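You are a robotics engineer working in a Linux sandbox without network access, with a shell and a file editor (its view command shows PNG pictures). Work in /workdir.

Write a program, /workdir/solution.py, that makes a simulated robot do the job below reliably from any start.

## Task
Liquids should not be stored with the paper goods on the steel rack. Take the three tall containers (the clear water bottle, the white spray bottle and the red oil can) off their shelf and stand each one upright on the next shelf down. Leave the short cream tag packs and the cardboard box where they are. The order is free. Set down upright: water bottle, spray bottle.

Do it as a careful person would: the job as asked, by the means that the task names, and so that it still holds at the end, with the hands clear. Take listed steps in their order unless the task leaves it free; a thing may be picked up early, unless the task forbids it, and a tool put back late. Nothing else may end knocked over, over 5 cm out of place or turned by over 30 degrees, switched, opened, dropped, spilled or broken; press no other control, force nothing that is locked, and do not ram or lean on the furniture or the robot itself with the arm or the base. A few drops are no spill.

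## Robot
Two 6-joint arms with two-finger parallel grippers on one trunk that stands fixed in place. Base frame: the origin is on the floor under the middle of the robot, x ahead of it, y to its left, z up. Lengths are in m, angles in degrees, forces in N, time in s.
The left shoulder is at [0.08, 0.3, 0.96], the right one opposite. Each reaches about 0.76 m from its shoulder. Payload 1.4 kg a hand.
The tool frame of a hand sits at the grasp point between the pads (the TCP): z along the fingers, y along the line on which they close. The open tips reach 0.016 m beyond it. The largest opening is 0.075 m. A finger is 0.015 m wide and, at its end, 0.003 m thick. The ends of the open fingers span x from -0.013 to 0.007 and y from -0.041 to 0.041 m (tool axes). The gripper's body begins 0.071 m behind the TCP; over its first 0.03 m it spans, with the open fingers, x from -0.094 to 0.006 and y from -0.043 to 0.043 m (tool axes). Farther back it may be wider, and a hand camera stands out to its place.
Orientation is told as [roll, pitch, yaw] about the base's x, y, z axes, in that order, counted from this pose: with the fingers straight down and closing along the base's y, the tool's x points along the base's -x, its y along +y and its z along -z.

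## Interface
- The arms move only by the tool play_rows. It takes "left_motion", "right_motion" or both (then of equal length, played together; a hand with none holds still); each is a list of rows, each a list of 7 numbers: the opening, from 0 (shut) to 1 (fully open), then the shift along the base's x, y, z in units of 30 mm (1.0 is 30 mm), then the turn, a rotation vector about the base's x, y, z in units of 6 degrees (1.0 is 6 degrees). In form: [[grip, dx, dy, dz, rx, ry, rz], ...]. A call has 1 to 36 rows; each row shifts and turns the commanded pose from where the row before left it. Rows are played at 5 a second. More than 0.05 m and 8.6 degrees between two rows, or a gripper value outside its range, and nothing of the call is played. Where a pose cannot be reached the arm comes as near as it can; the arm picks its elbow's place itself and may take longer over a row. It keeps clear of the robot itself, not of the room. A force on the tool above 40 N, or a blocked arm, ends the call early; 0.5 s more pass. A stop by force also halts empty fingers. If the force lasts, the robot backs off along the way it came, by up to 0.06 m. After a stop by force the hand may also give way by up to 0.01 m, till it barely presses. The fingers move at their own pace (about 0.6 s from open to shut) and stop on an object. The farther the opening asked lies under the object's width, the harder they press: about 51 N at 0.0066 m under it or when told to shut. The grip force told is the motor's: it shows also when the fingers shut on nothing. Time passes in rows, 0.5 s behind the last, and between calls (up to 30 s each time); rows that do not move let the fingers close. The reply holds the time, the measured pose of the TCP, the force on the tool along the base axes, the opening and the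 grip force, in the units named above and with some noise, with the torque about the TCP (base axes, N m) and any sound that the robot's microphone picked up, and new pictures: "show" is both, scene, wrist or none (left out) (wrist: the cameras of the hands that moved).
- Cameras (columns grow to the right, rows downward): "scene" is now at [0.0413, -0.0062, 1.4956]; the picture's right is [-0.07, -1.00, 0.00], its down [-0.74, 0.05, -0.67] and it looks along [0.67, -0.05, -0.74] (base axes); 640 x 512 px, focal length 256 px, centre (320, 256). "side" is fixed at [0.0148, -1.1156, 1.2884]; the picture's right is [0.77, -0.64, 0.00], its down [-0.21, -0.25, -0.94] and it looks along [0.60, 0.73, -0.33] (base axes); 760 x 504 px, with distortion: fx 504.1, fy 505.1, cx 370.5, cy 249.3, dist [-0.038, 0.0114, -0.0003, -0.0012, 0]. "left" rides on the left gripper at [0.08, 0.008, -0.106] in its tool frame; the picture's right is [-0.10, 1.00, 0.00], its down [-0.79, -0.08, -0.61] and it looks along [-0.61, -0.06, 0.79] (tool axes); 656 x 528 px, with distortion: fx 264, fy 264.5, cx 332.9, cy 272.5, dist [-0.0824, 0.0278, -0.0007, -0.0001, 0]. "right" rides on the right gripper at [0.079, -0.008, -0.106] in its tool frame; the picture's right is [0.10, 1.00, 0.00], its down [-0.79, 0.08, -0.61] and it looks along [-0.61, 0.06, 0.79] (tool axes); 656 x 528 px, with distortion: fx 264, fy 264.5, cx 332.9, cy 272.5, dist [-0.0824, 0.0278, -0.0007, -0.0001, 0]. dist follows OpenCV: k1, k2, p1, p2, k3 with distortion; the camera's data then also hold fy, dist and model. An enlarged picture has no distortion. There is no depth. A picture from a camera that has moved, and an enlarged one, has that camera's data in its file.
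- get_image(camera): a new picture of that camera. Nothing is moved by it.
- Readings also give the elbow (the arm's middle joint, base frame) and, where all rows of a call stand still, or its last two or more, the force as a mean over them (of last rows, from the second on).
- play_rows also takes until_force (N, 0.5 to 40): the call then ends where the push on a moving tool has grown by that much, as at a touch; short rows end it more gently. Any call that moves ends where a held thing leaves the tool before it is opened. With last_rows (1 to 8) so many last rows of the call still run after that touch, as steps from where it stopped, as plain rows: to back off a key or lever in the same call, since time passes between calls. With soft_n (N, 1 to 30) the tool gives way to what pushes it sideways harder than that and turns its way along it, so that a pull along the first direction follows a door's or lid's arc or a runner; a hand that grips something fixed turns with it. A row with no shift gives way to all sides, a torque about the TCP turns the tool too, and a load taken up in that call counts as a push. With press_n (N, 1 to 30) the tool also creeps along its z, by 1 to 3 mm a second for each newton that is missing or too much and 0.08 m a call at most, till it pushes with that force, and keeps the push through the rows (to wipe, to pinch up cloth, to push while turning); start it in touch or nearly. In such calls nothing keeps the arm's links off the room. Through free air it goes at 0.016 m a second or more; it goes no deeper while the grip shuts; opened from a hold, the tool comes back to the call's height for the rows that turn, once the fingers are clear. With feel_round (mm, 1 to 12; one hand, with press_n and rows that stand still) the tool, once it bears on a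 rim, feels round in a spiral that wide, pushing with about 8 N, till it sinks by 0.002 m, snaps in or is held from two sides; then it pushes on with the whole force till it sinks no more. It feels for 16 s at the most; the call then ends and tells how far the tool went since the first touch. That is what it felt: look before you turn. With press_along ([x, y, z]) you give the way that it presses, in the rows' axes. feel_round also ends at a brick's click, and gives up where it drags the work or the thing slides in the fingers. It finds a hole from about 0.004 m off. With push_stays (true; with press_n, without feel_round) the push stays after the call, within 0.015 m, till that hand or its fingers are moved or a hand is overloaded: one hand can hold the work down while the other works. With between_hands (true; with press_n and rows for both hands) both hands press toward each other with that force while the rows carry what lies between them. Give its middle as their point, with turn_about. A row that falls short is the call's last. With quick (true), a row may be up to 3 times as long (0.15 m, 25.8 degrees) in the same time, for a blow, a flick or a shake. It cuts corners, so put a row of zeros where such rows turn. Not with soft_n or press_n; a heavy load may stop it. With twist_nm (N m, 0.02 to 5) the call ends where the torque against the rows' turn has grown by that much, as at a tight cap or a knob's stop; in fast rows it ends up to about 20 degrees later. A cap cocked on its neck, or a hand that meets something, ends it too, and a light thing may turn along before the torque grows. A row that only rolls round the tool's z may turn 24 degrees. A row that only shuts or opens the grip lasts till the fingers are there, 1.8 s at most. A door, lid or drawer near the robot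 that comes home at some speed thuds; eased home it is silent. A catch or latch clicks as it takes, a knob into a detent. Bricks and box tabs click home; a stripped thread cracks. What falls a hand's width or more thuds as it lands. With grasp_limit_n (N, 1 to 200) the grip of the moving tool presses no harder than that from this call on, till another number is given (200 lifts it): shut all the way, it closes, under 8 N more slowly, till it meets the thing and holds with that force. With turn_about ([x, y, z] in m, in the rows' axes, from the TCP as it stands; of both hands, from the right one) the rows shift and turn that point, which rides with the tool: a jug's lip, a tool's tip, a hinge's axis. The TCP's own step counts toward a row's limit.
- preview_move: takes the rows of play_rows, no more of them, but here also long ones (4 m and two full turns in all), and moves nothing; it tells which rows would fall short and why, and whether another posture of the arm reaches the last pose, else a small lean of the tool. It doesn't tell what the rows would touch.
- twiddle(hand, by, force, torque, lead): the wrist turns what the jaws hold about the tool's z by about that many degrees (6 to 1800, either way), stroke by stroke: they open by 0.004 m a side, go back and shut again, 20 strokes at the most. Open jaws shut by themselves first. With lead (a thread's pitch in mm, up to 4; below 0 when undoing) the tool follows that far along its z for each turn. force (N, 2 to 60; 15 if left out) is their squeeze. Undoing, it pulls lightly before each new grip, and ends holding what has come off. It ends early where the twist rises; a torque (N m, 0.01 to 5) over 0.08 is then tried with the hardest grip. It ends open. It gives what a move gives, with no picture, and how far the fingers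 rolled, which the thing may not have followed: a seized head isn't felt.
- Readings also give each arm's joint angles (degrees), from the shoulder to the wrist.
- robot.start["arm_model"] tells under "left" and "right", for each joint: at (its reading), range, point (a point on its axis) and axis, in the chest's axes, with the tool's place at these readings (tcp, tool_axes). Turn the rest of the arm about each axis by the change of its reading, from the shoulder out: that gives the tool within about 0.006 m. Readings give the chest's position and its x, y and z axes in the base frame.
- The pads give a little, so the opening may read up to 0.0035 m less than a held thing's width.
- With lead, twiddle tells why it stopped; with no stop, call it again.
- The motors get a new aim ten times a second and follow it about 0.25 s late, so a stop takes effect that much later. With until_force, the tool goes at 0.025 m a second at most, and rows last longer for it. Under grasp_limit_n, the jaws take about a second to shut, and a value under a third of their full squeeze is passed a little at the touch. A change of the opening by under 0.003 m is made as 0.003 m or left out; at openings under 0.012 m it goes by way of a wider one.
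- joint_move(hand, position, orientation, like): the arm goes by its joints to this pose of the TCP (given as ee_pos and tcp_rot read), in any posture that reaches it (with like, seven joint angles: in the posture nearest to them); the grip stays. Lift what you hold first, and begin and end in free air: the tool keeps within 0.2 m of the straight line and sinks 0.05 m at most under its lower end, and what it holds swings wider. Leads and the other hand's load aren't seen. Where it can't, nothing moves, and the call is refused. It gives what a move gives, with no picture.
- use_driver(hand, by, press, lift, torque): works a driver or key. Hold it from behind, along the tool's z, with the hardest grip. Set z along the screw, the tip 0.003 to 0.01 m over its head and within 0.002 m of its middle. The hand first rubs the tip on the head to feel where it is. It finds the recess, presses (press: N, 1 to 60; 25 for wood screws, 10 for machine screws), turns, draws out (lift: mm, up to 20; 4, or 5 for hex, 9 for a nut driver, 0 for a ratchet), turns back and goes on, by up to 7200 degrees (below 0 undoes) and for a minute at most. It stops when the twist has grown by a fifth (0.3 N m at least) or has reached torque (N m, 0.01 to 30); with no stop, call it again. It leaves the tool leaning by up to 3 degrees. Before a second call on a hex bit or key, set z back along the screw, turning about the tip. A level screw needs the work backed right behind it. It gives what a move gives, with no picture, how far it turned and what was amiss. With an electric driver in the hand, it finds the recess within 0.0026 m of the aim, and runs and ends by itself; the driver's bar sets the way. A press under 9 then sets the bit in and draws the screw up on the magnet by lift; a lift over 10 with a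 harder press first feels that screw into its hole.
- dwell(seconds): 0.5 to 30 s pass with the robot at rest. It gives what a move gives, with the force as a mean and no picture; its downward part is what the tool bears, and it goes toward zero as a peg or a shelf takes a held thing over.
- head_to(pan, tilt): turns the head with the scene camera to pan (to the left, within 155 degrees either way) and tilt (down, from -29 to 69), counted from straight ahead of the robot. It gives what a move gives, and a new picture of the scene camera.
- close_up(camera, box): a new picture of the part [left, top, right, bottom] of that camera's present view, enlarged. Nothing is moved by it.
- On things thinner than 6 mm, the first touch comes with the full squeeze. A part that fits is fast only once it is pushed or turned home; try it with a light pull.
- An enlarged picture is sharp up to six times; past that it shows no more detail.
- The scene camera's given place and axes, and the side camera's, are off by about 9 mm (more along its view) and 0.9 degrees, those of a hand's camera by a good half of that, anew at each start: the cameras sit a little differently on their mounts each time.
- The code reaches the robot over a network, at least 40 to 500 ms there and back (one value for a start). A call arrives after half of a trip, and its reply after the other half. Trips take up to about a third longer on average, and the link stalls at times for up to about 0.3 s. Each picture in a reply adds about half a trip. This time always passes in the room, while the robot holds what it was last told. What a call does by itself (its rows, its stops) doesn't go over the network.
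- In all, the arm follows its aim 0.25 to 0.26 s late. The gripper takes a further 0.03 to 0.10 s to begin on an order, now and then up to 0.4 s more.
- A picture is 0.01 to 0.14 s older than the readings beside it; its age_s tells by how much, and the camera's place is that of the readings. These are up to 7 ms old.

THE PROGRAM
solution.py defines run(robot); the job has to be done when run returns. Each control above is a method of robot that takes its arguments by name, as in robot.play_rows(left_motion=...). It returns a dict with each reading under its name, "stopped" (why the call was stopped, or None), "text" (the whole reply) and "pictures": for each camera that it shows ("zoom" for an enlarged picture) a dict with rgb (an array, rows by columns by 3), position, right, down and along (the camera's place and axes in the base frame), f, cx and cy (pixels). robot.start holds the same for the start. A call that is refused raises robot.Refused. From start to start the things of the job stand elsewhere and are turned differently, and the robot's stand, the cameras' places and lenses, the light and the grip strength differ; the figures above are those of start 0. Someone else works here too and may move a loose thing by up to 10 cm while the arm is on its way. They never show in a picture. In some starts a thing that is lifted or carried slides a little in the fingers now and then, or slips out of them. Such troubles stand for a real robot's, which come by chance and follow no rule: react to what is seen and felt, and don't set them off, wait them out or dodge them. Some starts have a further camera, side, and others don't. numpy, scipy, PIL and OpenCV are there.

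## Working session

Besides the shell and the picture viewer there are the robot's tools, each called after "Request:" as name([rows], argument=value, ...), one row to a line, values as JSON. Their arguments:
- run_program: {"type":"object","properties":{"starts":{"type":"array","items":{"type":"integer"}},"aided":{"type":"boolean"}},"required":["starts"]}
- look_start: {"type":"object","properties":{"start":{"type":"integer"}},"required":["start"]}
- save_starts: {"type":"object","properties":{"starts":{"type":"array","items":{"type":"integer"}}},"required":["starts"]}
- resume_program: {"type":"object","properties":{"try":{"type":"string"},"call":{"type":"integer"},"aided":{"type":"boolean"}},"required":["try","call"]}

Start 0 reads:
clock: 0.0
left_ee_pos: [0.3069, 0.2999, 0.885]
left_tcp_rot: [0.4, -0.4, -0.5]
left_wrist_force: [0.0, -0.4, 1.2]
left_wrist_torque: [0.04, 0.02, 0.03]
left_width: 0.0751
left_gripper_force: 0.0
left_joint angles: [0.3, 7.9, 0.0, 118.3, 53.4, 90.4, -0.2]
left_elbow: [0.1161, 0.3, 1.2221]
right_ee_pos: [0.3062, -0.3024, 0.8845]
right_tcp_rot: [-0.4, -0.2, 0.0]
right_wrist_force: [0.5, 0.3, 0.3]
right_wrist_torque: [0.01, 0.01, -0.01]
right_width: 0.0751
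right_gripper_force: 0.0
right_joint angles: [-0.2, 7.9, 0.0, 118.4, 53.5, 90.4, -0.2]
right_elbow: [0.117, -0.3, 1.221]
chest position: [0.0, 0.0, 0.9601]
chest axes: [[1.0, 0.0, 0.0], [0.0, 1.0, 0.0], [0.0, 0.0, 1.0]]
head pan, tilt: [-4.0, 47.8]
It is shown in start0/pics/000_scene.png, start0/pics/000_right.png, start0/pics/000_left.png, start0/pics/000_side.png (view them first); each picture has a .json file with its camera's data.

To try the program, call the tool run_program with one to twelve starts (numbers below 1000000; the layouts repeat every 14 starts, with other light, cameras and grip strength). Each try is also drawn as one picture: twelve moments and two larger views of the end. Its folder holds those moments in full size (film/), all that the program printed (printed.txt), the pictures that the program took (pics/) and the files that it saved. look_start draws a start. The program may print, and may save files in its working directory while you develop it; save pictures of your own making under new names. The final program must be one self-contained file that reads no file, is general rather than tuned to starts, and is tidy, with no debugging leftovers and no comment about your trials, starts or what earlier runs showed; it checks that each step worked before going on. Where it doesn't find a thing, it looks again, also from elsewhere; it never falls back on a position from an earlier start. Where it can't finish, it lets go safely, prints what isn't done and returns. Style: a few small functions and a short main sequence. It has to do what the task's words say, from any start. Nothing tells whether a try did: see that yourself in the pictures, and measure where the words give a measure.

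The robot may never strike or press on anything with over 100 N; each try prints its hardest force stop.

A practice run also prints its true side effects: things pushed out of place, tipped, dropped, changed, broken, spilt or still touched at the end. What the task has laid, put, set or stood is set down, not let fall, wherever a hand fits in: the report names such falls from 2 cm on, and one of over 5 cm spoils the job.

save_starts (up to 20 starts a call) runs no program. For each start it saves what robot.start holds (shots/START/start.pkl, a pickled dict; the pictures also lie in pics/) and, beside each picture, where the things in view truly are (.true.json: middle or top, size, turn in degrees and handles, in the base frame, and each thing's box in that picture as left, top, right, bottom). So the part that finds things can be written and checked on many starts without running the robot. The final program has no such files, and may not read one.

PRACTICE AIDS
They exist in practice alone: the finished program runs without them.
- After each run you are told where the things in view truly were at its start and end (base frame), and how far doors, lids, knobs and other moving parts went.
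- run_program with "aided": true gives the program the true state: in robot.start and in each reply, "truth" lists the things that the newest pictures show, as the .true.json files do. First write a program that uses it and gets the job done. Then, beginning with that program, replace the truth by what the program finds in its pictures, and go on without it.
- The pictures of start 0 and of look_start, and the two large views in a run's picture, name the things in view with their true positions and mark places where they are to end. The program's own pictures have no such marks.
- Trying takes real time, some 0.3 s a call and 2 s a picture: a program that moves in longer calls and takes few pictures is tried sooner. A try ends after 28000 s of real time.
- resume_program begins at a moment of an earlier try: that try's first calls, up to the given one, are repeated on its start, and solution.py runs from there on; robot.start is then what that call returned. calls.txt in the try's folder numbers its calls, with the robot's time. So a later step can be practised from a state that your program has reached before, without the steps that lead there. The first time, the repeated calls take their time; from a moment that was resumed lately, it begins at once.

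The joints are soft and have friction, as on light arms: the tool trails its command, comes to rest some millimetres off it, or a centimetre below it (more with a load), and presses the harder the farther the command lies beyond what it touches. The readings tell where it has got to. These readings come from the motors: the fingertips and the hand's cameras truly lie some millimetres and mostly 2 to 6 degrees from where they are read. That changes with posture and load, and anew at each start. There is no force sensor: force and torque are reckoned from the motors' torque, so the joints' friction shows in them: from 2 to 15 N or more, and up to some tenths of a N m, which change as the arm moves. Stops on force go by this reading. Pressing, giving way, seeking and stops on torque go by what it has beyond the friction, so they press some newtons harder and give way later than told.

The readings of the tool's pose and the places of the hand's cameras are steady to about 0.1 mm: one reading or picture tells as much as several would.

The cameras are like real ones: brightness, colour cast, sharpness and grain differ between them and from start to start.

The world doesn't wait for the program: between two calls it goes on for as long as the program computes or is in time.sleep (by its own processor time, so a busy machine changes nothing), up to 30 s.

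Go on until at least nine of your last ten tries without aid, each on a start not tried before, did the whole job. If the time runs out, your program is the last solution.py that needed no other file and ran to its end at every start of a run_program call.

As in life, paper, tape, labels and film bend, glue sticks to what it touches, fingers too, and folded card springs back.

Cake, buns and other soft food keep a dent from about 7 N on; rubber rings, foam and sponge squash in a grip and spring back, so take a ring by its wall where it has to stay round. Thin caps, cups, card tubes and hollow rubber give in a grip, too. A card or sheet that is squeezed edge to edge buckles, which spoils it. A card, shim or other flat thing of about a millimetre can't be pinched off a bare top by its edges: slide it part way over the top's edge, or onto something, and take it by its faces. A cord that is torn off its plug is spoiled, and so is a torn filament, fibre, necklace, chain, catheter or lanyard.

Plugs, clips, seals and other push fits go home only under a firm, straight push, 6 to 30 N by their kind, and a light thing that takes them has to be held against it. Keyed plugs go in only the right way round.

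```bash
cd /workdir; ls -laR . | head -50; for f in start0/pics/*.json; do echo $f; cat $f; echo; done; nproc; free -g; python3 -V; pip list 2>/dev/null
```

```text
.:
total 16
drwxr-xr-x  4 agent agent 4096 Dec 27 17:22 .
drwxr-xr-x 22 root  root  4096 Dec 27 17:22 ..
drwxr-xr-x  2 agent agent 4096 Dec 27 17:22 pics
drwxr-xr-x  3 agent agent 4096 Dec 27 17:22 start0

./pics:
total 8
drwxr-xr-x 2 agent agent 4096 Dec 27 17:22 .
drwxr-xr-x 4 agent agent 4096 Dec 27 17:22 ..

./start0:
total 12
drwxr-xr-x 3 agent agent 4096 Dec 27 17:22 .
drwxr-xr-x 4 agent agent 4096 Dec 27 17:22 ..
drwxr-xr-x 2 agent agent 4096 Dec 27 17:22 pics

./start0/pics:
total 1784
drwxr-xr-x 2 agent agent   4096 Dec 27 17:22 .
drwxr-xr-x 3 agent agent   4096 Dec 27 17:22 ..
-rw-r--r-- 1 agent agent    277 Jan  1  1970 000_left.json
-rw-r--r-- 1 agent agent 353701 Jan  1  1970 000_left.png
-rw-r--r-- 1 agent agent    279 Jan  1  1970 000_right.json
-rw-r--r-- 1 agent agent 421780 Jan  1  1970 000_right.png
-rw-r--r-- 1 agent agent    200 Jan  1  1970 000_scene.json
-rw-r--r-- 1 agent agent 502568 Jan  1  1970 000_scene.png
-rw-r--r-- 1 agent agent    276 Jan  1  1970 000_side.json
-rw-r--r-- 1 agent agent 518766 Jan  1  1970 000_side.png
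start0/pics/000_left.json
{"position": [0.2263, 0.3072, 0.9914], "right": [0.1056, 0.9944, 0.0066], "down": [0.7812, -0.0872, 0.6181], "along": [0.6153, -0.0602, -0.786], "f": 264.0, "cx": 332.9, "cy": 272.5, "fy": 264.5, "dist": [-0.0824, 0.0278, -0.0007, -0.0001, 0], "model": "radial", "age_s": 0.02}
start0/pics/000_right.json
{"position": [0.226, -0.3094, 0.9904], "right": [-0.0981, 0.9951, -0.0085], "down": [0.7845, 0.0826, 0.6146], "along": [0.6123, 0.0536, -0.7887], "f": 264.0, "cx": 332.9, "cy": 272.5, "fy": 264.5, "dist": [-0.0824, 0.0278, -0.0007, -0.0001, 0], "model": "radial", "age_s": 0.021}
start0/pics/000_scene.json
{"position": [0.0413, -0.0062, 1.4956], "right": [-0.0704, -0.9975, 0.0], "down": [-0.7395, 0.0522, -0.6711], "along": [0.6695, -0.0472, -0.7413], "f": 256.5, "cx": 320.0, "cy": 256.0, "age_s": 0.024}
start0/pics/000_side.json
{"position": [0.0148, -1.1156, 1.2884], "right": [0.7695, -0.6387, 0.0], "down": [-0.2114, -0.2547, -0.9436], "along": [0.6027, 0.7261, -0.331], "f": 504.1, "cx": 370.5, "cy": 249.3, "fy": 505.1, "dist": [-0.038, 0.0114, -0.0003, -0.0012, 0], "model": "radial", "age_s": 0.07}
2
               total        used        free      shared  buff/cache   available
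Mem:               3           0           3           0           0           3
Swap:              0           0           0
Python 3.13.15
```

View /workdir/start0/pics/000_scene.png

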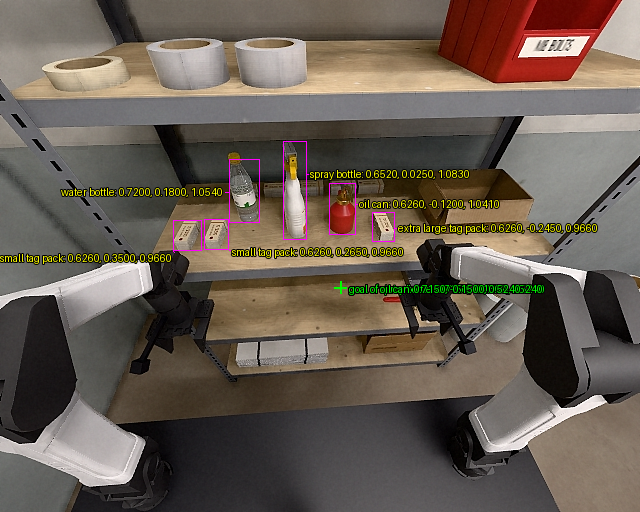

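View /workdir/start0/pics/000_side.png

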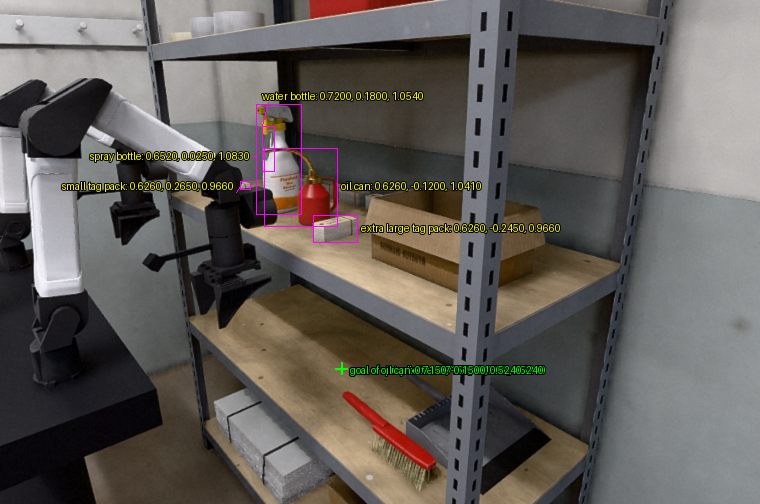

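View /workdir/start0/pics/000_left.png

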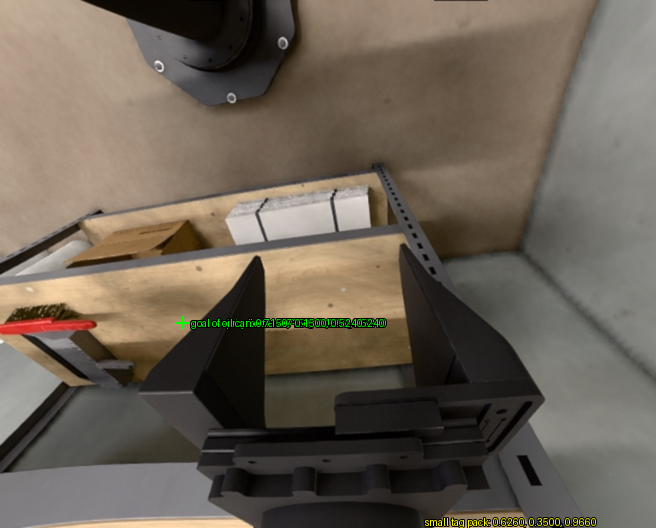

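View /workdir/start0/pics/000_right.png

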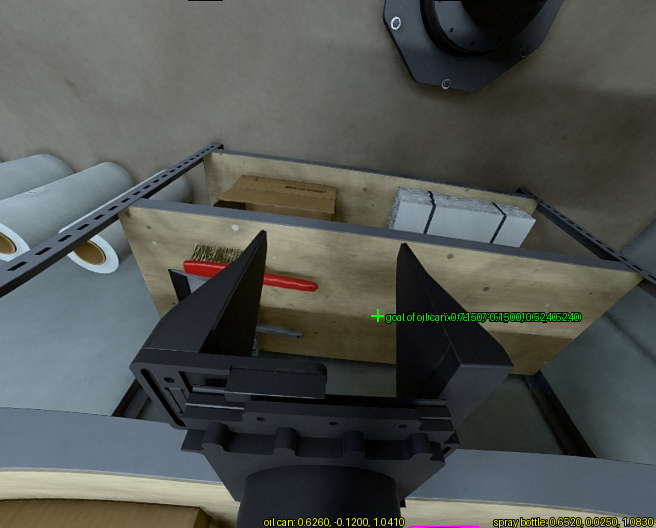

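Request:
save_starts(starts=[0,1,2,3,4,5,6,7,8,9,10,11,12,13])

```text
shots/0: start.pkl, pics/000_scene.true.json, pics/000_right.true.json, pics/000_left.true.json, pics/000_side.true.json
shots/1: start.pkl, pics/000_scene.true.json, pics/000_right.true.json, pics/000_left.true.json, pics/000_side.true.json
shots/2: start.pkl, pics/000_scene.true.json, pics/000_right.true.json, pics/000_left.true.json, pics/000_side.true.json
shots/3: start.pkl, pics/000_scene.true.json, pics/000_right.true.json, pics/000_left.true.json, pics/000_side.true.json
shots/4: start.pkl, pics/000_scene.true.json, pics/000_right.true.json, pics/000_left.true.json, pics/000_side.true.json
shots/5: start.pkl, pics/000_scene.true.json, pics/000_right.true.json, pics/000_left.true.json, pics/000_side.true.json
shots/6: start.pkl, pics/000_scene.true.json, pics/000_right.true.json, pics/000_left.true.json, pics/000_side.true.json
shots/7: start.pkl, pics/000_scene.true.json, pics/000_right.true.json, pics/000_left.true.json, pics/000_side.true.json
shots/8: start.pkl, pics/000_scene.true.json, pics/000_right.true.json, pics/000_left.true.json, pics/000_side.true.json
shots/9: start.pkl, pics/000_scene.true.json, pics/000_right.true.json, pics/000_left.true.json, pics/000_side.true.json
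shots/10: start.pkl, pics/000_scene.true.json, pics/000_right.true.json, pics/000_left.true.json, pics/000_side.true.json
shots/11: start.pkl, pics/000_scene.true.json, pics/000_right.true.json, pics/000_left.true.json, pics/000_side.true.json
shots/12: start.pkl, pics/000_scene.true.json, pics/000_right.true.json, pics/000_left.true.json, pics/000_side.true.json
shots/13: start.pkl, pics/000_scene.true.json, pics/000_right.true.json, pics/000_left.true.json, pics/000_side.true.json
```

```bash
cd /workdir; ls shots/0 shots/0/pics; cat shots/0/pics/000_scene.true.json; echo; python3 -c "
import pickle,numpy as np
np.set_printoptions(precision=4,suppress=True)
s=pickle.load(open('shots/0/start.pkl','rb'))
for k,v in s.items():
    if k=='pictures':
        for c,p in v.items(): print(c,{a:(b.shape if a=='rgb' else b) for a,b in p.items()})
    else: print(k,':',v)
"
```

```text
shots/0:
pics
start.pkl

shots/0/pics:
000_left.json
000_left.png
000_left.true.json
000_right.json
000_right.png
000_right.true.json
000_scene.json
000_scene.png
000_scene.true.json
000_side.json
000_side.png
000_side.true.json
{"time_s": 0.0, "things": [{"name": "water bottle", "centre": [0.72, 0.18, 1.054], "size": [0.064, 0.064, 0.213], "yaw": 107.0, "tilt": 0, "foot_top_z": [0.948, 1.161], "box": [229, 159, 259, 222]}, {"name": "fourth rack shelf", "top": [0.715, -0.15, 0.524], "size": [1.116, 0.426], "yaw": -90.0}, {"name": "spray bottle", "centre": [0.652, 0.025, 1.083], "size": [0.111, 0.058, 0.27], "yaw": 9.0, "tilt": 0, "foot_top_z": [0.948, 1.218], "box": [283, 141, 306, 239]}, {"name": "oil can", "centre": [0.626, -0.12, 1.041], "size": [0.186, 0.078, 0.186], "yaw": 0.0, "tilt": 0, "foot_top_z": [0.948, 1.134], "handles": [[0.717, -0.12, 1.008]], "box": [329, 183, 355, 234]}, {"name":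 "small tag pack", "centre": [0.626, 0.265, 0.966], "size": [0.092, 0.039, 0.036], "yaw": -3.0, "tilt": 0, "foot_top_z": [0.948, 0.984], "box": [204, 219, 228, 249]}, {"name": "small tag pack", "centre": [0.626, 0.35, 0.966], "size": [0.092, 0.039, 0.036], "yaw": -4.0, "tilt": 0, "foot_top_z": [0.948, 0.984], "box": [173, 220, 201, 250]}, {"name": "extra large tag pack", "centre": [0.626, -0.245, 0.966], "size": [0.092, 0.039, 0.036], "yaw": 3.0, "tilt": 0, "foot_top_z": [0.948, 0.984], "box": [372, 212, 394, 241]}]}
stopped : None
text : clock: 0.0
left_ee_pos: [0.3069, 0.2999, 0.885]
left_tcp_rot: [0.4, -0.4, -0.5]
left_wrist_force: [0.0, -0.4, 1.2]
left_wrist_torque: [0.04, 0.02, 0.03]
left_width: 0.0751
left_gripper_force: 0.0
left_joint angles: [0.3, 7.9, 0.0, 118.3, 53.4, 90.4, -0.2]
left_elbow: [0.1161, 0.3, 1.2221]
right_ee_pos: [0.3062, -0.3024, 0.8845]
right_tcp_rot: [-0.4, -0.2, 0.0]
right_wrist_force: [0.5, 0.3, 0.3]
right_wrist_torque: [0.01, 0.01, -0.01]
right_width: 0.0751
right_gripper_force: 0.0
right_joint angles: [-0.2, 7.9, 0.0, 118.4, 53.5, 90.4, -0.2]
right_elbow: [0.117, -0.3, 1.221]
chest position: [0.0, 0.0, 0.9601]
chest axes: [[1.0, 0.0, 0.0], [0.0, 1.0, 0.0], [0.0, 0.0, 1.0]]
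head pan, tilt: [-4.0, 47.8]
clock : 0.0
left_ee_pos : [0.3069, 0.2999, 0.885]
left_tcp_rot : [0.4, -0.4, -0.5]
left_wrist_force : [0.0, -0.4, 1.2]
left_wrist_torque : [0.04, 0.02, 0.03]
left_width : 0.0751
left_gripper_force : 0.0
left_joint angles : [0.3, 7.9, 0.0, 118.3, 53.4, 90.4, -0.2]
left_elbow : [0.1161, 0.3, 1.2221]
right_ee_pos : [0.3062, -0.3024, 0.8845]
right_tcp_rot : [-0.4, -0.2, 0.0]
right_wrist_force : [0.5, 0.3, 0.3]
right_wrist_torque : [0.01, 0.01, -0.01]
right_width : 0.0751
right_gripper_force : 0.0
right_joint angles : [-0.2, 7.9, 0.0, 118.4, 53.5, 90.4, -0.2]
right_elbow : [0.117, -0.3, 1.221]
chest position : [0.0, 0.0, 0.9601]
chest axes : [[1.0, 0.0, 0.0], [0.0, 1.0, 0.0], [0.0, 0.0, 1.0]]
head pan, tilt : [-4.0, 47.8]
scene {'position': array([ 0.0413, -0.0062,  1.4956]), 'right': array([-0.0704, -0.9975,  0.    ]), 'down': array([-0.7395,  0.0522, -0.6711]), 'along': array([ 0.6695, -0.0472, -0.7413]), 'f': 256.5, 'cx': 320.0, 'cy': 256.0, 'age_s': 0.024, 'rgb': (512, 640, 3)}
right {'position': array([ 0.226 , -0.3094,  0.9904]), 'right': array([-0.0981,  0.9951, -0.0085]), 'down': array([0.7845, 0.0826, 0.6146]), 'along': array([ 0.6123,  0.0536, -0.7887]), 'f': 264.0, 'cx': 332.9, 'cy': 272.5, 'fy': 264.5, 'dist': array([-0.0824,  0.0278, -0.0007, -0.0001,  0.    ]), 'model': 'radial', 'age_s': 0.021, 'rgb': (528, 656, 3)}
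left {'position': array([0.2263, 0.3072, 0.9914]), 'right': array([0.1056, 0.9944, 0.0066]), 'down': array([ 0.7812, -0.0872,  0.6181]), 'along': array([ 0.6153, -0.0602, -0.786 ]), 'f': 264.0, 'cx': 332.9, 'cy': 272.5, 'fy': 264.5, 'dist': array([-0.0824,  0.0278, -0.0007, -0.0001,  0.    ]), 'model': 'radial', 'age_s': 0.02, 'rgb': (528, 656, 3)}
side {'position': array([ 0.0148, -1.1156,  1.2884]), 'right': array([ 0.7695, -0.6387,  0.    ]), 'down': array([-0.2114, -0.2547, -0.9436]), 'along': array([ 0.6027,  0.7261, -0.331 ]), 'f': 504.1, 'cx': 370.5, 'cy': 249.3, 'fy': 505.1, 'dist': array([-0.038 ,  0.0114, -0.0003, -0.0012,  0.    ]), 'model': 'radial', 'age_s': 0.07, 'rgb': (504, 760, 3)}
arm_model : {'left': {'at': [0.33, 7.88, 0.0, 118.27, 53.45, 90.35, -0.21], 'range': [[-148.0, 173.0], [-88.0, 118.0], [0.0, 0.0], [2.0, 175.0], [-88.0, 88.0], [2.0, 178.0], [-118.0, 118.0]], 'point': [[0.06, 0.3, -0.0409], [0.08, 0.2999, 0.0], [0.08, 0.2999, 0.0], [0.1162, 0.2997, 0.2615], [0.3494, 0.2983, 0.1654], [0.3894, 0.2981, 0.0917], [0.3502, 0.2985, 0.0561]], 'axis': [[0.0, 0.0, -1.0], [0.0058, 1.0, 0.0], [0.0, 0.0, 0.0], [0.0058, 1.0, 0.0], [0.0058, 1.0, 0.0], [1.0, -0.0058, 0.007], [-0.0071, -0.0061, 1.0]], 'slides': [False, False, False, False, False, False, False], 'tcp': [0.3071, 0.2998, -0.0752], 'tool_axes': [[-0.9999, 0.0094, -0.007], [0.0093, 0.9999, 0.0061], [0.0071, 0.0061, -1.0]]}, 'right': {'at': [-0.21, 7.95, 0.0, 118.36, 53.53, 90.45, -0.19], 'range': [[-148.0, 173.0], [-88.0, 118.0], [0.0, 0.0], [2.0, 175.0], [-88.0, 88.0], [2.0, 178.0], [-118.0, 118.0]], 'point': [[0.06, -0.3, -0.0409], [0.08, -0.3, 0.0], [0.08, -0.3, 0.0], [0.1165, -0.3002, 0.2615], [0.3495, -0.301, 0.1647], [0.3892, -0.3012, 0.0908], [0.3498, -0.3013, 0.0554]], 'axis': [[0.0, 0.0, 1.0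], [0.0036, 1.0, 0.0], [0.0, 0.0, 0.0], [0.0036, 1.0, 0.0], [0.0036, 1.0, 0.0], [-1.0, 0.0036, -0.0028], [0.0027, -0.0078, -1.0]], 'slides': [False, False, False, False, False, False, False], 'tcp': [0.3061, -0.3023, -0.0757], 'tool_axes': [[-1.0, 0.0003, -0.0027], [0.0003, 1.0, -0.0078], [0.0027, -0.0078, -1.0]]}}
```

```bash
cd /workdir; python3 -c "
import pickle,json,numpy as np
for i in range(14):
    s=pickle.load(open(f'shots/{i}/start.pkl','rb'))
    print(i, list(s['pictures']), s['head pan, tilt'], s['chest position'], s['left_ee_pos'], s['right_ee_pos'], s['pictures']['scene']['position'], s['pictures']['scene']['f'])
    t=json.load(open(f'shots/{i}/pics/000_scene.true.json'))
    for o in (t if isinstance(t,list) else t.get('things',t)):
        print('   ',o)
"; python3 -c "import cv2,scipy,numpy,PIL;print(cv2.__version__,scipy.__version__,numpy.__version__,PIL.__version__)"; python3 -c "import matplotlib; print(matplotlib.__version__)"
```

```text
0 ['scene', 'right', 'left', 'side'] [-4.0, 47.8] [0.0, 0.0, 0.9601] [0.3069, 0.2999, 0.885] [0.3062, -0.3024, 0.8845] [ 0.0413 -0.0062  1.4956] 256.5
    {'name': 'water bottle', 'centre': [0.72, 0.18, 1.054], 'size': [0.064, 0.064, 0.213], 'yaw': 107.0, 'tilt': 0, 'foot_top_z': [0.948, 1.161], 'box': [229, 159, 259, 222]}
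    {'name': 'fourth rack shelf', 'top': [0.715, -0.15, 0.524], 'size': [1.116, 0.426], 'yaw': -90.0}
    {'name': 'spray bottle', 'centre': [0.652, 0.025, 1.083], 'size': [0.111, 0.058, 0.27], 'yaw': 9.0, 'tilt': 0, 'foot_top_z': [0.948, 1.218], 'box': [283, 141, 306, 239]}
    {'name': 'oil can', 'centre': [0.626, -0.12, 1.041], 'size': [0.186, 0.078, 0.186], 'yaw': 0.0, 'tilt': 0, 'foot_top_z': [0.948, 1.134], 'handles': [[0.717, -0.12, 1.008]], 'box': [329, 183, 355, 234]}
    {'name': 'small tag pack', 'centre': [0.626, 0.265, 0.966], 'size': [0.092, 0.039, 0.036], 'yaw': -3.0, 'tilt': 0, 'foot_top_z': [0.948, 0.984], 'box': [204, 219, 228, 249]}
    {'name': 'small tag pack', 'centre': [0.626, 0.35, 0.966], 'size': [0.092, 0.039, 0.036], 'yaw': -4.0, 'tilt': 0, 'foot_top_z': [0.948, 0.984], 'box': [173, 220, 201, 250]}
    {'name': 'extra large tag pack', 'centre': [0.626, -0.245, 0.966], 'size': [0.092, 0.039, 0.036], 'yaw': 3.0, 'tilt': 0, 'foot_top_z': [0.948, 0.984], 'box': [372, 212, 394, 241]}
1 ['scene', 'right', 'left', 'side'] [-2.7, 43.0] [0.0001, -0.0002, 0.96] [0.3055, 0.3002, 0.8851] [0.3059, -0.2995, 0.8845] [ 0.0461 -0.0044  1.5031] 330.5
    {'name': 'water bottle', 'centre': [0.567, 0.147, 1.054], 'size': [0.064, 0.064, 0.213], 'yaw': 124.0, 'tilt': 0, 'foot_top_z': [0.948, 1.161], 'box': [215, 203, 256, 287]}
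    {'name': 'fourth rack shelf', 'top': [0.715, -0.15, 0.524], 'size': [1.116, 0.426], 'yaw': -90.0}
    {'name': 'spray bottle', 'centre': [0.709, 0.107, 1.083], 'size': [0.111, 0.058, 0.27], 'yaw': 29.0, 'tilt': 0, 'foot_top_z': [0.948, 1.218], 'box': [238, 131, 279, 248]}
    {'name': 'oil can', 'centre': [0.592, -0.082, 1.041], 'size': [0.186, 0.078, 0.186], 'yaw': -77.0, 'tilt': 0, 'foot_top_z': [0.948, 1.134], 'handles': [[0.613, -0.171, 1.008]], 'box': [299, 202, 383, 274]}
    {'name': 'small tag pack', 'centre': [0.697, 0.265, 0.966], 'size': [0.092, 0.039, 0.036], 'yaw': -3.0, 'tilt': 0, 'foot_top_z': [0.948, 0.984], 'box': [185, 220, 213, 255]}
    {'name': 'extra large tag pack', 'centre': [0.697, -0.245, 0.966], 'size': [0.092, 0.039, 0.036], 'yaw': 3.0, 'tilt': 0, 'foot_top_z': [0.948, 0.984], 'box': [388, 212, 415, 247]}
    {'name': 'small tag pack', 'centre': [0.697, 0.35, 0.966], 'size': [0.092, 0.039, 0.036], 'yaw': -4.0, 'tilt': 0, 'foot_top_z': [0.948, 0.984], 'box': [149, 221, 181, 256]}
    {'name': 'lid', 'centre': [0.567, 0.147, 1.158], 'size': [0.032, 0.032, 0.013], 'yaw': 124.0, 'tilt': 0, 'foot_top_z': [1.151, 1.164], 'box': [215, 193, 233, 208]}
2 ['scene', 'right', 'left', 'side'] [13.4, 37.8] [0.0001, -0.0001, 0.9601] [0.3069, 0.2994, 0.8847] [0.3055, -0.2989, 0.8842] [0.0479 0.0224 1.5118] 281.1
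    {'name': 'water bottle', 'centre': [0.632, 0.206, 1.054], 'size': [0.064, 0.064, 0.213], 'yaw': -140.0, 'tilt': 0, 'foot_top_z': [0.948, 1.161], 'box': [295, 220, 319, 285]}
    {'name': 'fourth rack shelf', 'top': [0.715, -0.15, 0.524], 'size': [1.116, 0.426], 'yaw': -90.0}
    {'name': 'spray bottle', 'centre': [0.589, 0.057, 1.083], 'size': [0.111, 0.058, 0.27], 'yaw': -128.0, 'tilt': 0, 'foot_top_z': [0.948, 1.218], 'box': [340, 203, 381, 311]}
    {'name': 'oil can', 'centre': [0.657, -0.07, 1.041], 'size': [0.186, 0.078, 0.186], 'yaw': -178.0, 'tilt': 0, 'foot_top_z': [0.948, 1.134], 'handles': [[0.566, -0.074, 1.008]], 'box': [390, 216, 424, 306]}
    {'name': 'small tag pack', 'centre': [0.58, 0.317, 0.966], 'size': [0.092, 0.039, 0.036], 'yaw': -3.0, 'tilt': 0, 'foot_top_z': [0.948, 0.984], 'box': [251, 264, 279, 296]}
    {'name': 'small tag pack', 'centre': [0.58, 0.402, 0.966], 'size': [0.092, 0.039, 0.036], 'yaw': -4.0, 'tilt': 0, 'foot_top_z': [0.948, 0.984], 'box': [223, 259, 253, 285]}
    {'name': 'extra large tag pack', 'centre': [0.58, -0.193, 0.966], 'size': [0.092, 0.039, 0.036], 'yaw': 3.0, 'tilt': 0, 'foot_top_z': [0.948, 0.984], 'box': [442, 294, 469, 334]}
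    {'name': 'lid', 'centre': [0.632, 0.206, 1.158], 'size': [0.032, 0.032, 0.013], 'yaw': -140.0, 'tilt': 0, 'foot_top_z': [1.151, 1.164], 'box': [299, 212, 312, 223]}
3 ['scene', 'right', 'left', 'side'] [15.8, 38.0] [-0.0001, 0.0001, 0.9601] [0.3085, 0.3013, 0.8847] [0.3066, -0.2984, 0.8829] [0.0467 0.0262 1.5113] 243.6
    {'name': 'water bottle', 'centre': [0.593, 0.158, 1.054], 'size': [0.064, 0.064, 0.213], 'yaw': 135.0, 'tilt': 0, 'foot_top_z': [0.948, 1.161], 'box': [320, 235, 343, 293]}
    {'name': 'fourth rack shelf', 'top': [0.715, -0.1, 0.524], 'size': [1.116, 0.426], 'yaw': -90.0}
    {'name': 'spray bottle', 'centre': [0.7, 0.035, 1.083], 'size': [0.111, 0.058, 0.27], 'yaw': -104.0, 'tilt': 0, 'foot_top_z': [0.948, 1.218], 'box': [359, 194, 398, 279]}
    {'name': 'oil can', 'centre': [0.633, -0.131, 1.041], 'size': [0.186, 0.078, 0.186], 'yaw': -11.0, 'tilt': 0, 'foot_top_z': [0.948, 1.134], 'handles': [[0.722, -0.148, 1.008]], 'box': [414, 247, 447, 297]}
    {'name': 'small tag pack', 'centre': [0.58, 0.333, 0.966], 'size': [0.092, 0.039, 0.036], 'yaw': -4.0, 'tilt': 0, 'foot_top_z': [0.948, 0.984], 'box': [267, 262, 290, 291]}
    {'name': 'small tag pack', 'centre': [0.58, 0.248, 0.966], 'size': [0.092, 0.039, 0.036], 'yaw': -3.0, 'tilt': 0, 'foot_top_z': [0.948, 0.984], 'box': [291, 266, 314, 296]}
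    {'name': 'extra large tag pack', 'centre': [0.58, -0.262, 0.966], 'size': [0.092, 0.039, 0.036], 'yaw': 3.0, 'tilt': 0, 'foot_top_z': [0.948, 0.984], 'box': [465, 295, 495, 332]}
    {'name': 'lid', 'centre': [0.593, 0.158, 1.158], 'size': [0.032, 0.032, 0.013], 'yaw': 135.0, 'tilt': 0, 'foot_top_z': [1.151, 1.164], 'box': [326, 227, 338, 237]}
    {'name': 'packing carton', 'centre': [0.677, -0.482, 1.008], 'size': [0.288, 0.207, 0.12], 'yaw': -90.0, 'tilt': 0, 'foot_top_z': [0.948, 1.068], 'box': [496, 249, 640, 340]}
    {'name': 'hand brush', 'centre': [0.59, -0.4, 0.563], 'size': [0.284, 0.036, 0.078], 'yaw': -90.0, 'tilt': 0, 'foot_top_z': [0.524, 0.602], 'handles': [[0.59, -0.315, 0.587]], 'box': [438, 372, 477, 391]}
4 ['scene', 'right', 'left', 'side'] [1.8, 47.9] [0.0001, -0.0002, 0.9599] [0.3064, 0.3002, 0.885] [0.3066, -0.3025, 0.8845] [0.0414 0.0027 1.4955] 323.3
    {'name': 'water bottle', 'centre': [0.572, 0.178, 1.054], 'size': [0.064, 0.064, 0.213], 'yaw': 129.0, 'tilt': 0, 'foot_top_z': [0.948, 1.161], 'box': [229, 169, 268, 252]}
    {'name': 'fourth rack shelf', 'top': [0.715, -0.15, 0.524], 'size': [1.116, 0.426], 'yaw': -90.0}
    {'name': 'spray bottle', 'centre': [0.635, 0.018, 1.083], 'size': [0.111, 0.058, 0.27], 'yaw': 88.0, 'tilt': 0, 'foot_top_z': [0.948, 1.218], 'box': [299, 120, 355, 235]}
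    {'name': 'oil can', 'centre': [0.584, -0.12, 1.041], 'size': [0.186, 0.078, 0.186], 'yaw': -2.0, 'tilt': 0, 'foot_top_z': [0.948, 1.134], 'handles': [[0.675, -0.124, 1.008]], 'box': [364, 180, 401, 247]}
    {'name': 'small tag pack', 'centre': [0.617, 0.265, 0.966], 'size': [0.092, 0.039, 0.036], 'yaw': -3.0, 'tilt': 0, 'foot_top_z': [0.948, 0.984], 'box': [205, 206, 234, 243]}
    {'name': 'small tag pack', 'centre': [0.617, 0.35, 0.966], 'size': [0.092, 0.039, 0.036], 'yaw': -4.0, 'tilt': 0, 'foot_top_z': [0.948, 0.984], 'box': [168, 205, 202, 242]}
    {'name': 'extra large tag pack', 'centre': [0.617, -0.245, 0.966], 'size': [0.092, 0.039, 0.036], 'yaw': 3.0, 'tilt': 0, 'foot_top_z': [0.948, 0.984], 'box': [419, 213, 448, 250]}
    {'name': 'lid', 'centre': [0.572, 0.178, 1.158], 'size': [0.032, 0.032, 0.013], 'yaw': 129.0, 'tilt': 0, 'foot_top_z': [1.151, 1.164], 'box': [230, 159, 248, 174]}
5 ['scene', 'right', 'left', 'side'] [-9.5, 43.6] [0.0, 0.0001, 0.9599] [0.3076, 0.302, 0.8856] [0.3055, -0.2995, 0.8846] [ 0.0444 -0.0151  1.5022] 255.8
    {'name': 'water bottle', 'centre': [0.669, 0.084, 1.054], 'size': [0.064, 0.064, 0.213], 'yaw': 123.0, 'tilt': 0, 'foot_top_z': [0.948, 1.161], 'box': [238, 195, 267, 258]}
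    {'name': 'fourth rack shelf', 'top': [0.715, -0.15, 0.524], 'size': [1.116, 0.426], 'yaw': -90.0}
    {'name': 'spray bottle', 'centre': [0.602, -0.02, 1.083], 'size': [0.111, 0.058, 0.27], 'yaw': 164.0, 'tilt': 0, 'foot_top_z': [0.948, 1.218], 'box': [275, 172, 301, 275]}
    {'name': 'oil can', 'centre': [0.584, -0.129, 1.041], 'size': [0.186, 0.078, 0.186], 'yaw': -179.0, 'tilt': 0, 'foot_top_z': [0.948, 1.134], 'handles': [[0.493, -0.131, 1.008]], 'box': [316, 194, 344, 278]}
    {'name': 'small tag pack', 'centre': [0.58, 0.308, 0.966], 'size': [0.092, 0.039, 0.036], 'yaw': -4.0, 'tilt': 0, 'foot_top_z': [0.948, 0.984], 'box': [159, 261, 188, 295]}
    {'name': 'extra large tag pack', 'centre': [0.58, -0.287, 0.966], 'size': [0.092, 0.039, 0.036], 'yaw': 3.0, 'tilt': 0, 'foot_top_z': [0.948, 0.984], 'box': [366, 239, 391, 269]}
    {'name': 'small tag pack', 'centre': [0.58, 0.223, 0.966], 'size': [0.092, 0.039, 0.036], 'yaw': -3.0, 'tilt': 0, 'foot_top_z': [0.948, 0.984], 'box': [193, 258, 218, 291]}
6 ['scene', 'right', 'left', 'side'] [-1.5, 43.8] [-0.0001, 0.0, 0.9599] [0.3067, 0.3012, 0.8859] [0.3071, -0.3025, 0.8845] [ 0.0455 -0.0025  1.5019] 296.6
    {'name': 'water bottle', 'centre': [0.694, 0.177, 1.054], 'size': [0.064, 0.064, 0.213], 'yaw': 109.0, 'tilt': 0, 'foot_top_z': [0.948, 1.161], 'box': [236, 178, 260, 248]}
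    {'name': 'fourth rack shelf', 'top': [0.715, -0.15, 0.524], 'size': [1.116, 0.426], 'yaw': -90.0}
    {'name': 'spray bottle', 'centre': [0.567, 0.109, 1.083], 'size': [0.111, 0.058, 0.27], 'yaw': 148.0, 'tilt': 0, 'foot_top_z': [0.948, 1.218], 'box': [246, 167, 293, 288]}
    {'name': 'oil can', 'centre': [0.605, -0.053, 1.041], 'size': [0.186, 0.078, 0.186], 'yaw': -17.0, 'tilt': 0, 'foot_top_z': [0.948, 1.134], 'handles': [[0.692, -0.079, 1.008]], 'box': [328, 205, 358, 264]}
    {'name': 'small tag pack', 'centre': [0.58, 0.345, 0.966], 'size': [0.092, 0.039, 0.036], 'yaw': -3.0, 'tilt': 0, 'foot_top_z': [0.948, 0.984], 'box': [168, 250, 199, 286]}
    {'name': 'small tag pack', 'centre': [0.58, 0.43, 0.966], 'size': [0.092, 0.039, 0.036], 'yaw': -4.0, 'tilt': 0, 'foot_top_z': [0.948, 0.984], 'box': [130, 251, 167, 282]}
    {'name': 'extra large tag pack', 'centre': [0.58, -0.165, 0.966], 'size': [0.092, 0.039, 0.036], 'yaw': 3.0, 'tilt': 0, 'foot_top_z': [0.948, 0.984], 'box': [373, 245, 398, 281]}
7 ['scene', 'right', 'left', 'side'] [17.1, 41.5] [-0.0001, 0.0001, 0.9601] [0.3076, 0.3017, 0.8858] [0.3071, -0.3002, 0.8846] [0.0434 0.0276 1.5057] 253.7
    {'name': 'water bottle', 'centre': [0.527, 0.14, 1.054], 'size': [0.064, 0.064, 0.213], 'yaw': -137.0, 'tilt': 0, 'foot_top_z': [0.948, 1.161], 'box': [320, 229, 346, 294]}
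    {'name': 'fourth rack shelf', 'top': [0.715, -0.15, 0.524], 'size': [1.116, 0.426], 'yaw': -90.0}
    {'name': 'spray bottle', 'centre': [0.642, 0.13, 1.083], 'size': [0.111, 0.058, 0.27], 'yaw': 173.0, 'tilt': 0, 'foot_top_z': [0.948, 1.218], 'box': [333, 174, 360, 272]}
    {'name': 'oil can', 'centre': [0.593, -0.049, 1.041], 'size': [0.186, 0.078, 0.186], 'yaw': 3.0, 'tilt': 0, 'foot_top_z': [0.948, 1.134], 'handles': [[0.684, -0.044, 1.008]], 'box': [388, 233, 420, 287]}
    {'name': 'small tag pack', 'centre': [0.58, 0.329, 0.966], 'size': [0.092, 0.039, 0.036], 'yaw': -3.0, 'tilt': 0, 'foot_top_z': [0.948, 0.984], 'box': [267, 244, 290, 273]}
    {'name': 'small tag pack', 'centre': [0.58, 0.414, 0.966], 'size': [0.092, 0.039, 0.036], 'yaw': -4.0, 'tilt': 0, 'foot_top_z': [0.948, 0.984], 'box': [239, 239, 266, 260]}
    {'name': 'extra large tag pack', 'centre': [0.58, -0.181, 0.966], 'size': [0.092, 0.039, 0.036], 'yaw': 3.0, 'tilt': 0, 'foot_top_z': [0.948, 0.984], 'box': [441, 276, 466, 313]}
    {'name': 'lid', 'centre': [0.527, 0.14, 1.158], 'size': [0.032, 0.032, 0.013], 'yaw': -137.0, 'tilt': 0, 'foot_top_z': [1.151, 1.164], 'box': [327, 220, 341, 232]}
8 ['scene', 'right', 'left', 'side'] [-1.8, 43.0] [-0.0, 0.0001, 0.9599] [0.3061, 0.3003, 0.8848] [0.3063, -0.2998, 0.8843] [ 0.0462 -0.0029  1.5032] 325.2
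    {'name': 'water bottle', 'centre': [0.563, 0.094, 1.054], 'size': [0.064, 0.064, 0.213], 'yaw': -144.0, 'tilt': 0, 'foot_top_z': [0.948, 1.161], 'box': [250, 208, 285, 291]}
    {'name': 'fourth rack shelf', 'top': [0.715, -0.2, 0.524], 'size': [1.116, 0.426], 'yaw': -90.0}
    {'name': 'spray bottle', 'centre': [0.677, -0.036, 1.083], 'size': [0.111, 0.058, 0.27], 'yaw': -64.0, 'tilt': 0, 'foot_top_z': [0.948, 1.218], 'box': [303, 145, 349, 257]}
    {'name': 'oil can', 'centre': [0.579, -0.179, 1.041], 'size': [0.186, 0.078, 0.186], 'yaw': 7.0, 'tilt': 0, 'foot_top_z': [0.948, 1.134], 'handles': [[0.669, -0.168, 1.008]], 'box': [369, 212, 421, 278]}
    {'name': 'extra large tag pack', 'centre': [0.58, -0.328, 0.966], 'size': [0.092, 0.039, 0.036], 'yaw': 3.0, 'tilt': 0, 'foot_top_z': [0.948, 0.984], 'box': [436, 250, 471, 290]}
    {'name': 'small tag pack', 'centre': [0.58, 0.267, 0.966], 'size': [0.092, 0.039, 0.036], 'yaw': -4.0, 'tilt': 0, 'foot_top_z': [0.948, 0.984], 'box': [178, 251, 211, 292]}
    {'name': 'small tag pack', 'centre': [0.58, 0.182, 0.966], 'size': [0.092, 0.039, 0.036], 'yaw': -3.0, 'tilt': 0, 'foot_top_z': [0.948, 0.984], 'box': [218, 251, 246, 291]}
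    {'name': 'lid', 'centre': [0.563, 0.094, 1.158], 'size': [0.032, 0.032, 0.013], 'yaw': -144.0, 'tilt': 0, 'foot_top_z': [1.151, 1.164], 'box': [253, 198, 271, 213]}
9 ['scene', 'right', 'left', 'side'] [4.0, 42.0] [0.0001, 0.0002, 0.9601] [0.3061, 0.3001, 0.8852] [0.3069, -0.3021, 0.8847] [0.0469 0.0065 1.5048] 288.1
    {'name': 'water bottle', 'centre': [0.544, 0.154, 1.054], 'size': [0.064, 0.064, 0.213], 'yaw': -172.0, 'tilt': 0, 'foot_top_z': [0.948, 1.161], 'box': [253, 227, 286, 301]}
    {'name': 'fourth rack shelf', 'top': [0.715, -0.2, 0.524], 'size': [1.116, 0.426], 'yaw': -90.0}
    {'name': 'spray bottle', 'centre': [0.647, 0.029, 1.083], 'size': [0.111, 0.058, 0.27], 'yaw': 33.0, 'tilt': 0, 'foot_top_z': [0.948, 1.218], 'box': [310, 173, 343, 278]}
    {'name': 'oil can', 'centre': [0.631, -0.161, 1.041], 'size': [0.186, 0.078, 0.186], 'yaw': -178.0, 'tilt': 0, 'foot_top_z': [0.948, 1.134], 'handles': [[0.54, -0.163, 1.008]], 'box': [382, 197, 417, 292]}
    {'name': 'small tag pack', 'centre': [0.58, 0.341, 0.966], 'size': [0.092, 0.039, 0.036], 'yaw': -4.0, 'tilt': 0, 'foot_top_z': [0.948, 0.984], 'box': [188, 257, 221, 290]}
    {'name': 'small tag pack', 'centre': [0.58, 0.256, 0.966], 'size': [0.092, 0.039, 0.036], 'yaw': -3.0, 'tilt': 0, 'foot_top_z': [0.948, 0.984], 'box': [222, 258, 251, 294]}
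    {'name': 'extra large tag pack', 'centre': [0.58, -0.254, 0.966], 'size': [0.092, 0.039, 0.036], 'yaw': 3.0, 'tilt': 0, 'foot_top_z': [0.948, 0.984], 'box': [422, 267, 451, 304]}
    {'name': 'lid', 'centre': [0.544, 0.154, 1.158], 'size': [0.032, 0.032, 0.013], 'yaw': -172.0, 'tilt': 0, 'foot_top_z': [1.151, 1.164], 'box': [255, 218, 271, 231]}
10 ['scene', 'right', 'left', 'side'] [24.4, 42.8] [-0.0, -0.0001, 0.9601] [0.3079, 0.3003, 0.8857] [0.3067, -0.2999, 0.8847] [0.0382 0.0382 1.5035] 243.7
    {'name': 'water bottle', 'centre': [0.686, 0.326, 1.054], 'size': [0.064, 0.064, 0.213], 'yaw': 38.0, 'tilt': 0, 'foot_top_z': [0.948, 1.161], 'box': [314, 188, 333, 243]}
    {'name': 'fourth rack shelf', 'top': [0.715, -0.1, 0.524], 'size': [1.116, 0.426], 'yaw': -90.0}
    {'name': 'spray bottle', 'centre': [0.622, 0.148, 1.083], 'size': [0.111, 0.058, 0.27], 'yaw': 3.0, 'tilt': 0, 'foot_top_z': [0.948, 1.218], 'box': [355, 184, 383, 273]}
    {'name': 'oil can', 'centre': [0.576, 0.021, 1.041], 'size': [0.186, 0.078, 0.186], 'yaw': 171.0, 'tilt': 0, 'foot_top_z': [0.948, 1.134], 'handles': [[0.486, 0.036, 1.008]], 'box': [385, 219, 429, 301]}
    {'name': 'small tag pack', 'centre': [0.58, 0.391, 0.966], 'size': [0.092, 0.039, 0.036], 'yaw': -3.0, 'tilt': 0, 'foot_top_z': [0.948, 0.984], 'box': [281, 234, 305, 252]}
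    {'name': 'small tag pack', 'centre': [0.58, 0.476, 0.966], 'size': [0.092, 0.039, 0.036], 'yaw': -4.0, 'tilt': 0, 'foot_top_z': [0.948, 0.984], 'box': [259, 228, 285, 248]}
    {'name': 'extra large tag pack', 'centre': [0.58, -0.119, 0.966], 'size': [0.092, 0.039, 0.036], 'yaw': 3.0, 'tilt': 0, 'foot_top_z': [0.948, 0.984], 'box': [444, 278, 465, 315]}
    {'name': 'spray bottle trigger', 'centre': [0.585, 0.146, 1.173], 'handles': [[0.578, 0.146, 1.168]], 'moves': 'turns', 'axis': [0.05, -1.0, 0.0], 'pivot': [0.589, 0.146, 1.196], 'now': -0.0, 'shut_open': [0.0, 20.0], 'box': [367, 203, 376, 219]}
    {'name': 'packing carton', 'centre': [0.677, -0.482, 1.008], 'size': [0.288, 0.207, 0.12], 'yaw': -90.0, 'tilt': 0, 'foot_top_z': [0.948, 1.068], 'box': [540, 250, 640, 352]}
    {'name': 'hand brush', 'centre': [0.59, -0.4, 0.563], 'size': [0.284, 0.036, 0.078], 'yaw': -90.0, 'tilt': 0, 'foot_top_z': [0.524, 0.602], 'handles': [[0.59, -0.315, 0.587]], 'box': [458, 368, 503, 395]}
11 ['scene', 'right', 'left', 'side'] [-15.8, 51.5] [-0.0, -0.0, 0.9599] [0.3051, 0.2999, 0.8843] [0.3036, -0.3018, 0.8844] [ 0.0392 -0.0241  1.4839] 286.0
    {'name': 'water bottle', 'centre': [0.707, 0.054, 1.054], 'size': [0.064, 0.064, 0.213], 'yaw': -80.0, 'tilt': 0, 'foot_top_z': [0.948, 1.161], 'box': [202, 142, 240, 214]}
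    {'name': 'fourth rack shelf', 'top': [0.715, -0.2, 0.524], 'size': [1.116, 0.426], 'yaw': -90.0}
    {'name': 'spray bottle', 'centre': [0.64, -0.118, 1.083], 'size': [0.111, 0.058, 0.27], 'yaw': -16.0, 'tilt': 0, 'foot_top_z': [0.948, 1.218], 'box': [276, 112, 303, 222]}
    {'name': 'oil can', 'centre': [0.625, -0.253, 1.041], 'size': [0.186, 0.078, 0.186], 'yaw': 13.0, 'tilt': 0, 'foot_top_z': [0.948, 1.134], 'handles': [[0.714, -0.232, 1.008]], 'box': [320, 152, 365, 208]}
    {'name': 'small tag pack', 'centre': [0.58, 0.228, 0.966], 'size': [0.092, 0.039, 0.036], 'yaw': -4.0, 'tilt': 0, 'foot_top_z': [0.948, 0.984], 'box': [148, 229, 175, 268]}
    {'name': 'extra large tag pack', 'centre': [0.58, -0.367, 0.966], 'size': [0.092, 0.039, 0.036], 'yaw': 3.0, 'tilt': 0, 'foot_top_z': [0.948, 0.984], 'box': [368, 187, 397, 217]}
    {'name': 'small tag pack', 'centre': [0.58, 0.143, 0.966], 'size': [0.092, 0.039, 0.036], 'yaw': -3.0, 'tilt': 0, 'foot_top_z': [0.948, 0.984], 'box': [186, 222, 207, 261]}
12 ['scene', 'right', 'left', 'side'] [-1.9, 50.9] [0.0, -0.0001, 0.9598] [0.3078, 0.3004, 0.8845] [0.3055, -0.3, 0.8845] [ 0.0382 -0.0028  1.491 ] 239.9
    {'name': 'water bottle', 'centre': [0.548, 0.212, 1.054], 'size': [0.064, 0.064, 0.213], 'yaw': 163.0, 'tilt': 0, 'foot_top_z': [0.948, 1.161], 'box': [215, 184, 252, 249]}
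    {'name': 'fourth rack shelf', 'top': [0.715, -0.1, 0.524], 'size': [1.116, 0.426], 'yaw': -90.0}
    {'name': 'spray bottle', 'centre': [0.577, 0.041, 1.083], 'size': [0.111, 0.058, 0.27], 'yaw': 10.0, 'tilt': 0, 'foot_top_z': [0.948, 1.218], 'box': [285, 146, 309, 245]}
    {'name': 'oil can', 'centre': [0.603, -0.083, 1.041], 'size': [0.186, 0.078, 0.186], 'yaw': -158.0, 'tilt': 0, 'foot_top_z': [0.948, 1.134], 'handles': [[0.519, -0.117, 1.008]], 'box': [326, 159, 358, 241]}
    {'name': 'small tag pack', 'centre': [0.624, 0.315, 0.966], 'size': [0.092, 0.039, 0.036], 'yaw': -3.0, 'tilt': 0, 'foot_top_z': [0.948, 0.984], 'box': [199, 207, 221, 236]}
    {'name': 'small tag pack', 'centre': [0.624, 0.4, 0.966], 'size': [0.092, 0.039, 0.036], 'yaw': -4.0, 'tilt': 0, 'foot_top_z': [0.948, 0.984], 'box': [170, 208, 198, 235]}
    {'name': 'extra large tag pack', 'centre': [0.624, -0.195, 0.966], 'size': [0.092, 0.039, 0.036], 'yaw': 3.0, 'tilt': 0, 'foot_top_z': [0.948, 0.984], 'box': [363, 204, 383, 232]}
    {'name': 'lid', 'centre': [0.548, 0.212, 1.158], 'size': [0.032, 0.032, 0.013], 'yaw': 163.0, 'tilt': 0, 'foot_top_z': [1.151, 1.164], 'box': [213, 176, 228, 188]}
    {'name': 'packing carton', 'centre': [0.677, -0.482, 1.008], 'size': [0.288, 0.207, 0.12], 'yaw': -90.0, 'tilt': 0, 'foot_top_z': [0.948, 1.068], 'box': [408, 162, 522, 226]}
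    {'name': 'hand brush', 'centre': [0.59, -0.4, 0.563], 'size': [0.284, 0.036, 0.078], 'yaw': -90.0, 'tilt': 0, 'foot_top_z': [0.524, 0.602], 'handles': [[0.59, -0.315, 0.587]], 'box': [373, 285, 405, 293]}
13 ['scene', 'right', 'left', 'side'] [-3.3, 38.6] [-0.0004, 0.0001, 0.9601] [0.3053, 0.2998, 0.8858] [0.306, -0.3, 0.8846] [ 0.0498 -0.0055  1.5104] 240.9
    {'name': 'water bottle', 'centre': [0.694, 0.124, 1.054], 'size': [0.064, 0.064, 0.213], 'yaw': 90.0, 'tilt': 0, 'foot_top_z': [0.948, 1.161], 'box': [259, 216, 280, 272]}
    {'name': 'fourth rack shelf', 'top': [0.715, -0.15, 0.524], 'size': [1.116, 0.426], 'yaw': -90.0}
    {'name': 'spray bottle', 'centre': [0.595, 0.061, 1.083], 'size': [0.111, 0.058, 0.27], 'yaw': 77.0, 'tilt': 0, 'foot_top_z': [0.948, 1.218], 'box': [268, 208, 308, 292]}
    {'name': 'oil can', 'centre': [0.712, -0.122, 1.041], 'size': [0.186, 0.078, 0.186], 'yaw': -154.0, 'tilt': 0, 'foot_top_z': [0.948, 1.134], 'handles': [[0.63, -0.162, 1.008]], 'box': [331, 203, 364, 271]}
    {'name': 'small tag pack', 'centre': [0.63, 0.265, 0.966], 'size': [0.092, 0.039, 0.036], 'yaw': -3.0, 'tilt': 0, 'foot_top_z': [0.948, 0.984], 'box': [215, 263, 238, 292]}
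    {'name': 'small tag pack', 'centre': [0.63, 0.35, 0.966], 'size': [0.092, 0.039, 0.036], 'yaw': -4.0, 'tilt': 0, 'foot_top_z': [0.948, 0.984], 'box': [186, 264, 213, 293]}
    {'name': 'extra large tag pack', 'centre': [0.63, -0.245, 0.966], 'size': [0.092, 0.039, 0.036], 'yaw': 3.0, 'tilt': 0, 'foot_top_z': [0.948, 0.984], 'box': [375, 257, 397, 284]}
4.12.0 1.16.1 2.3.5 12.3.0Traceback (most recent call last):
  File "<string>", line 1, in <module>
    import matplotlib; print(matplotlib.__version__)
    ^^^^^^^^^^^^^^^^^
ModuleNotFoundError: No module named 'matplotlib'
```

```bash
cd /workdir; mkdir -p v; cat > mont.py <<'E'
import sys,cv2,numpy as np
def mont(files,out,cols=3,scale=1.0,crop=None):
    ims=[]
    for f in files:
        im=cv2.imread(f) if isinstance(f,str) else f
        if crop: im=im[crop[1]:crop[3],crop[0]:crop[2]]
        ims.append(cv2.resize(im,None,fx=scale,fy=scale,interpolation=cv2.INTER_CUBIC if scale>1 else cv2.INTER_AREA))
    h=max(i.shape[0] for i in ims);w=max(i.shape[1] for i in ims)
    rows=(len(ims)+cols-1)//cols
    M=np.zeros((rows*h,cols*w,3),np.uint8)
    for k,i in enumerate(ims): M[k//cols*h:k//cols*h+i.shape[0],k%cols*w:k%cols*w+i.shape[1]]=i
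    cv2.imwrite(out,M)
if __name__=='__main__':
    mont(sys.argv[4:],sys.argv[1],int(sys.argv[2]),float(sys.argv[3]))
E
python3 mont.py v/a.png 3 1 shots/{1,2,3,5,6,7}/pics/000_scene.png; python3 mont.py v/b.png 3 1 shots/{8,9,10,11,12,13}/pics/000_scene.png;  python3 mont.py v/c.png 2 1 shots/{1,2,7,13}/pics/000_side.png
```

```text
(no output)
```

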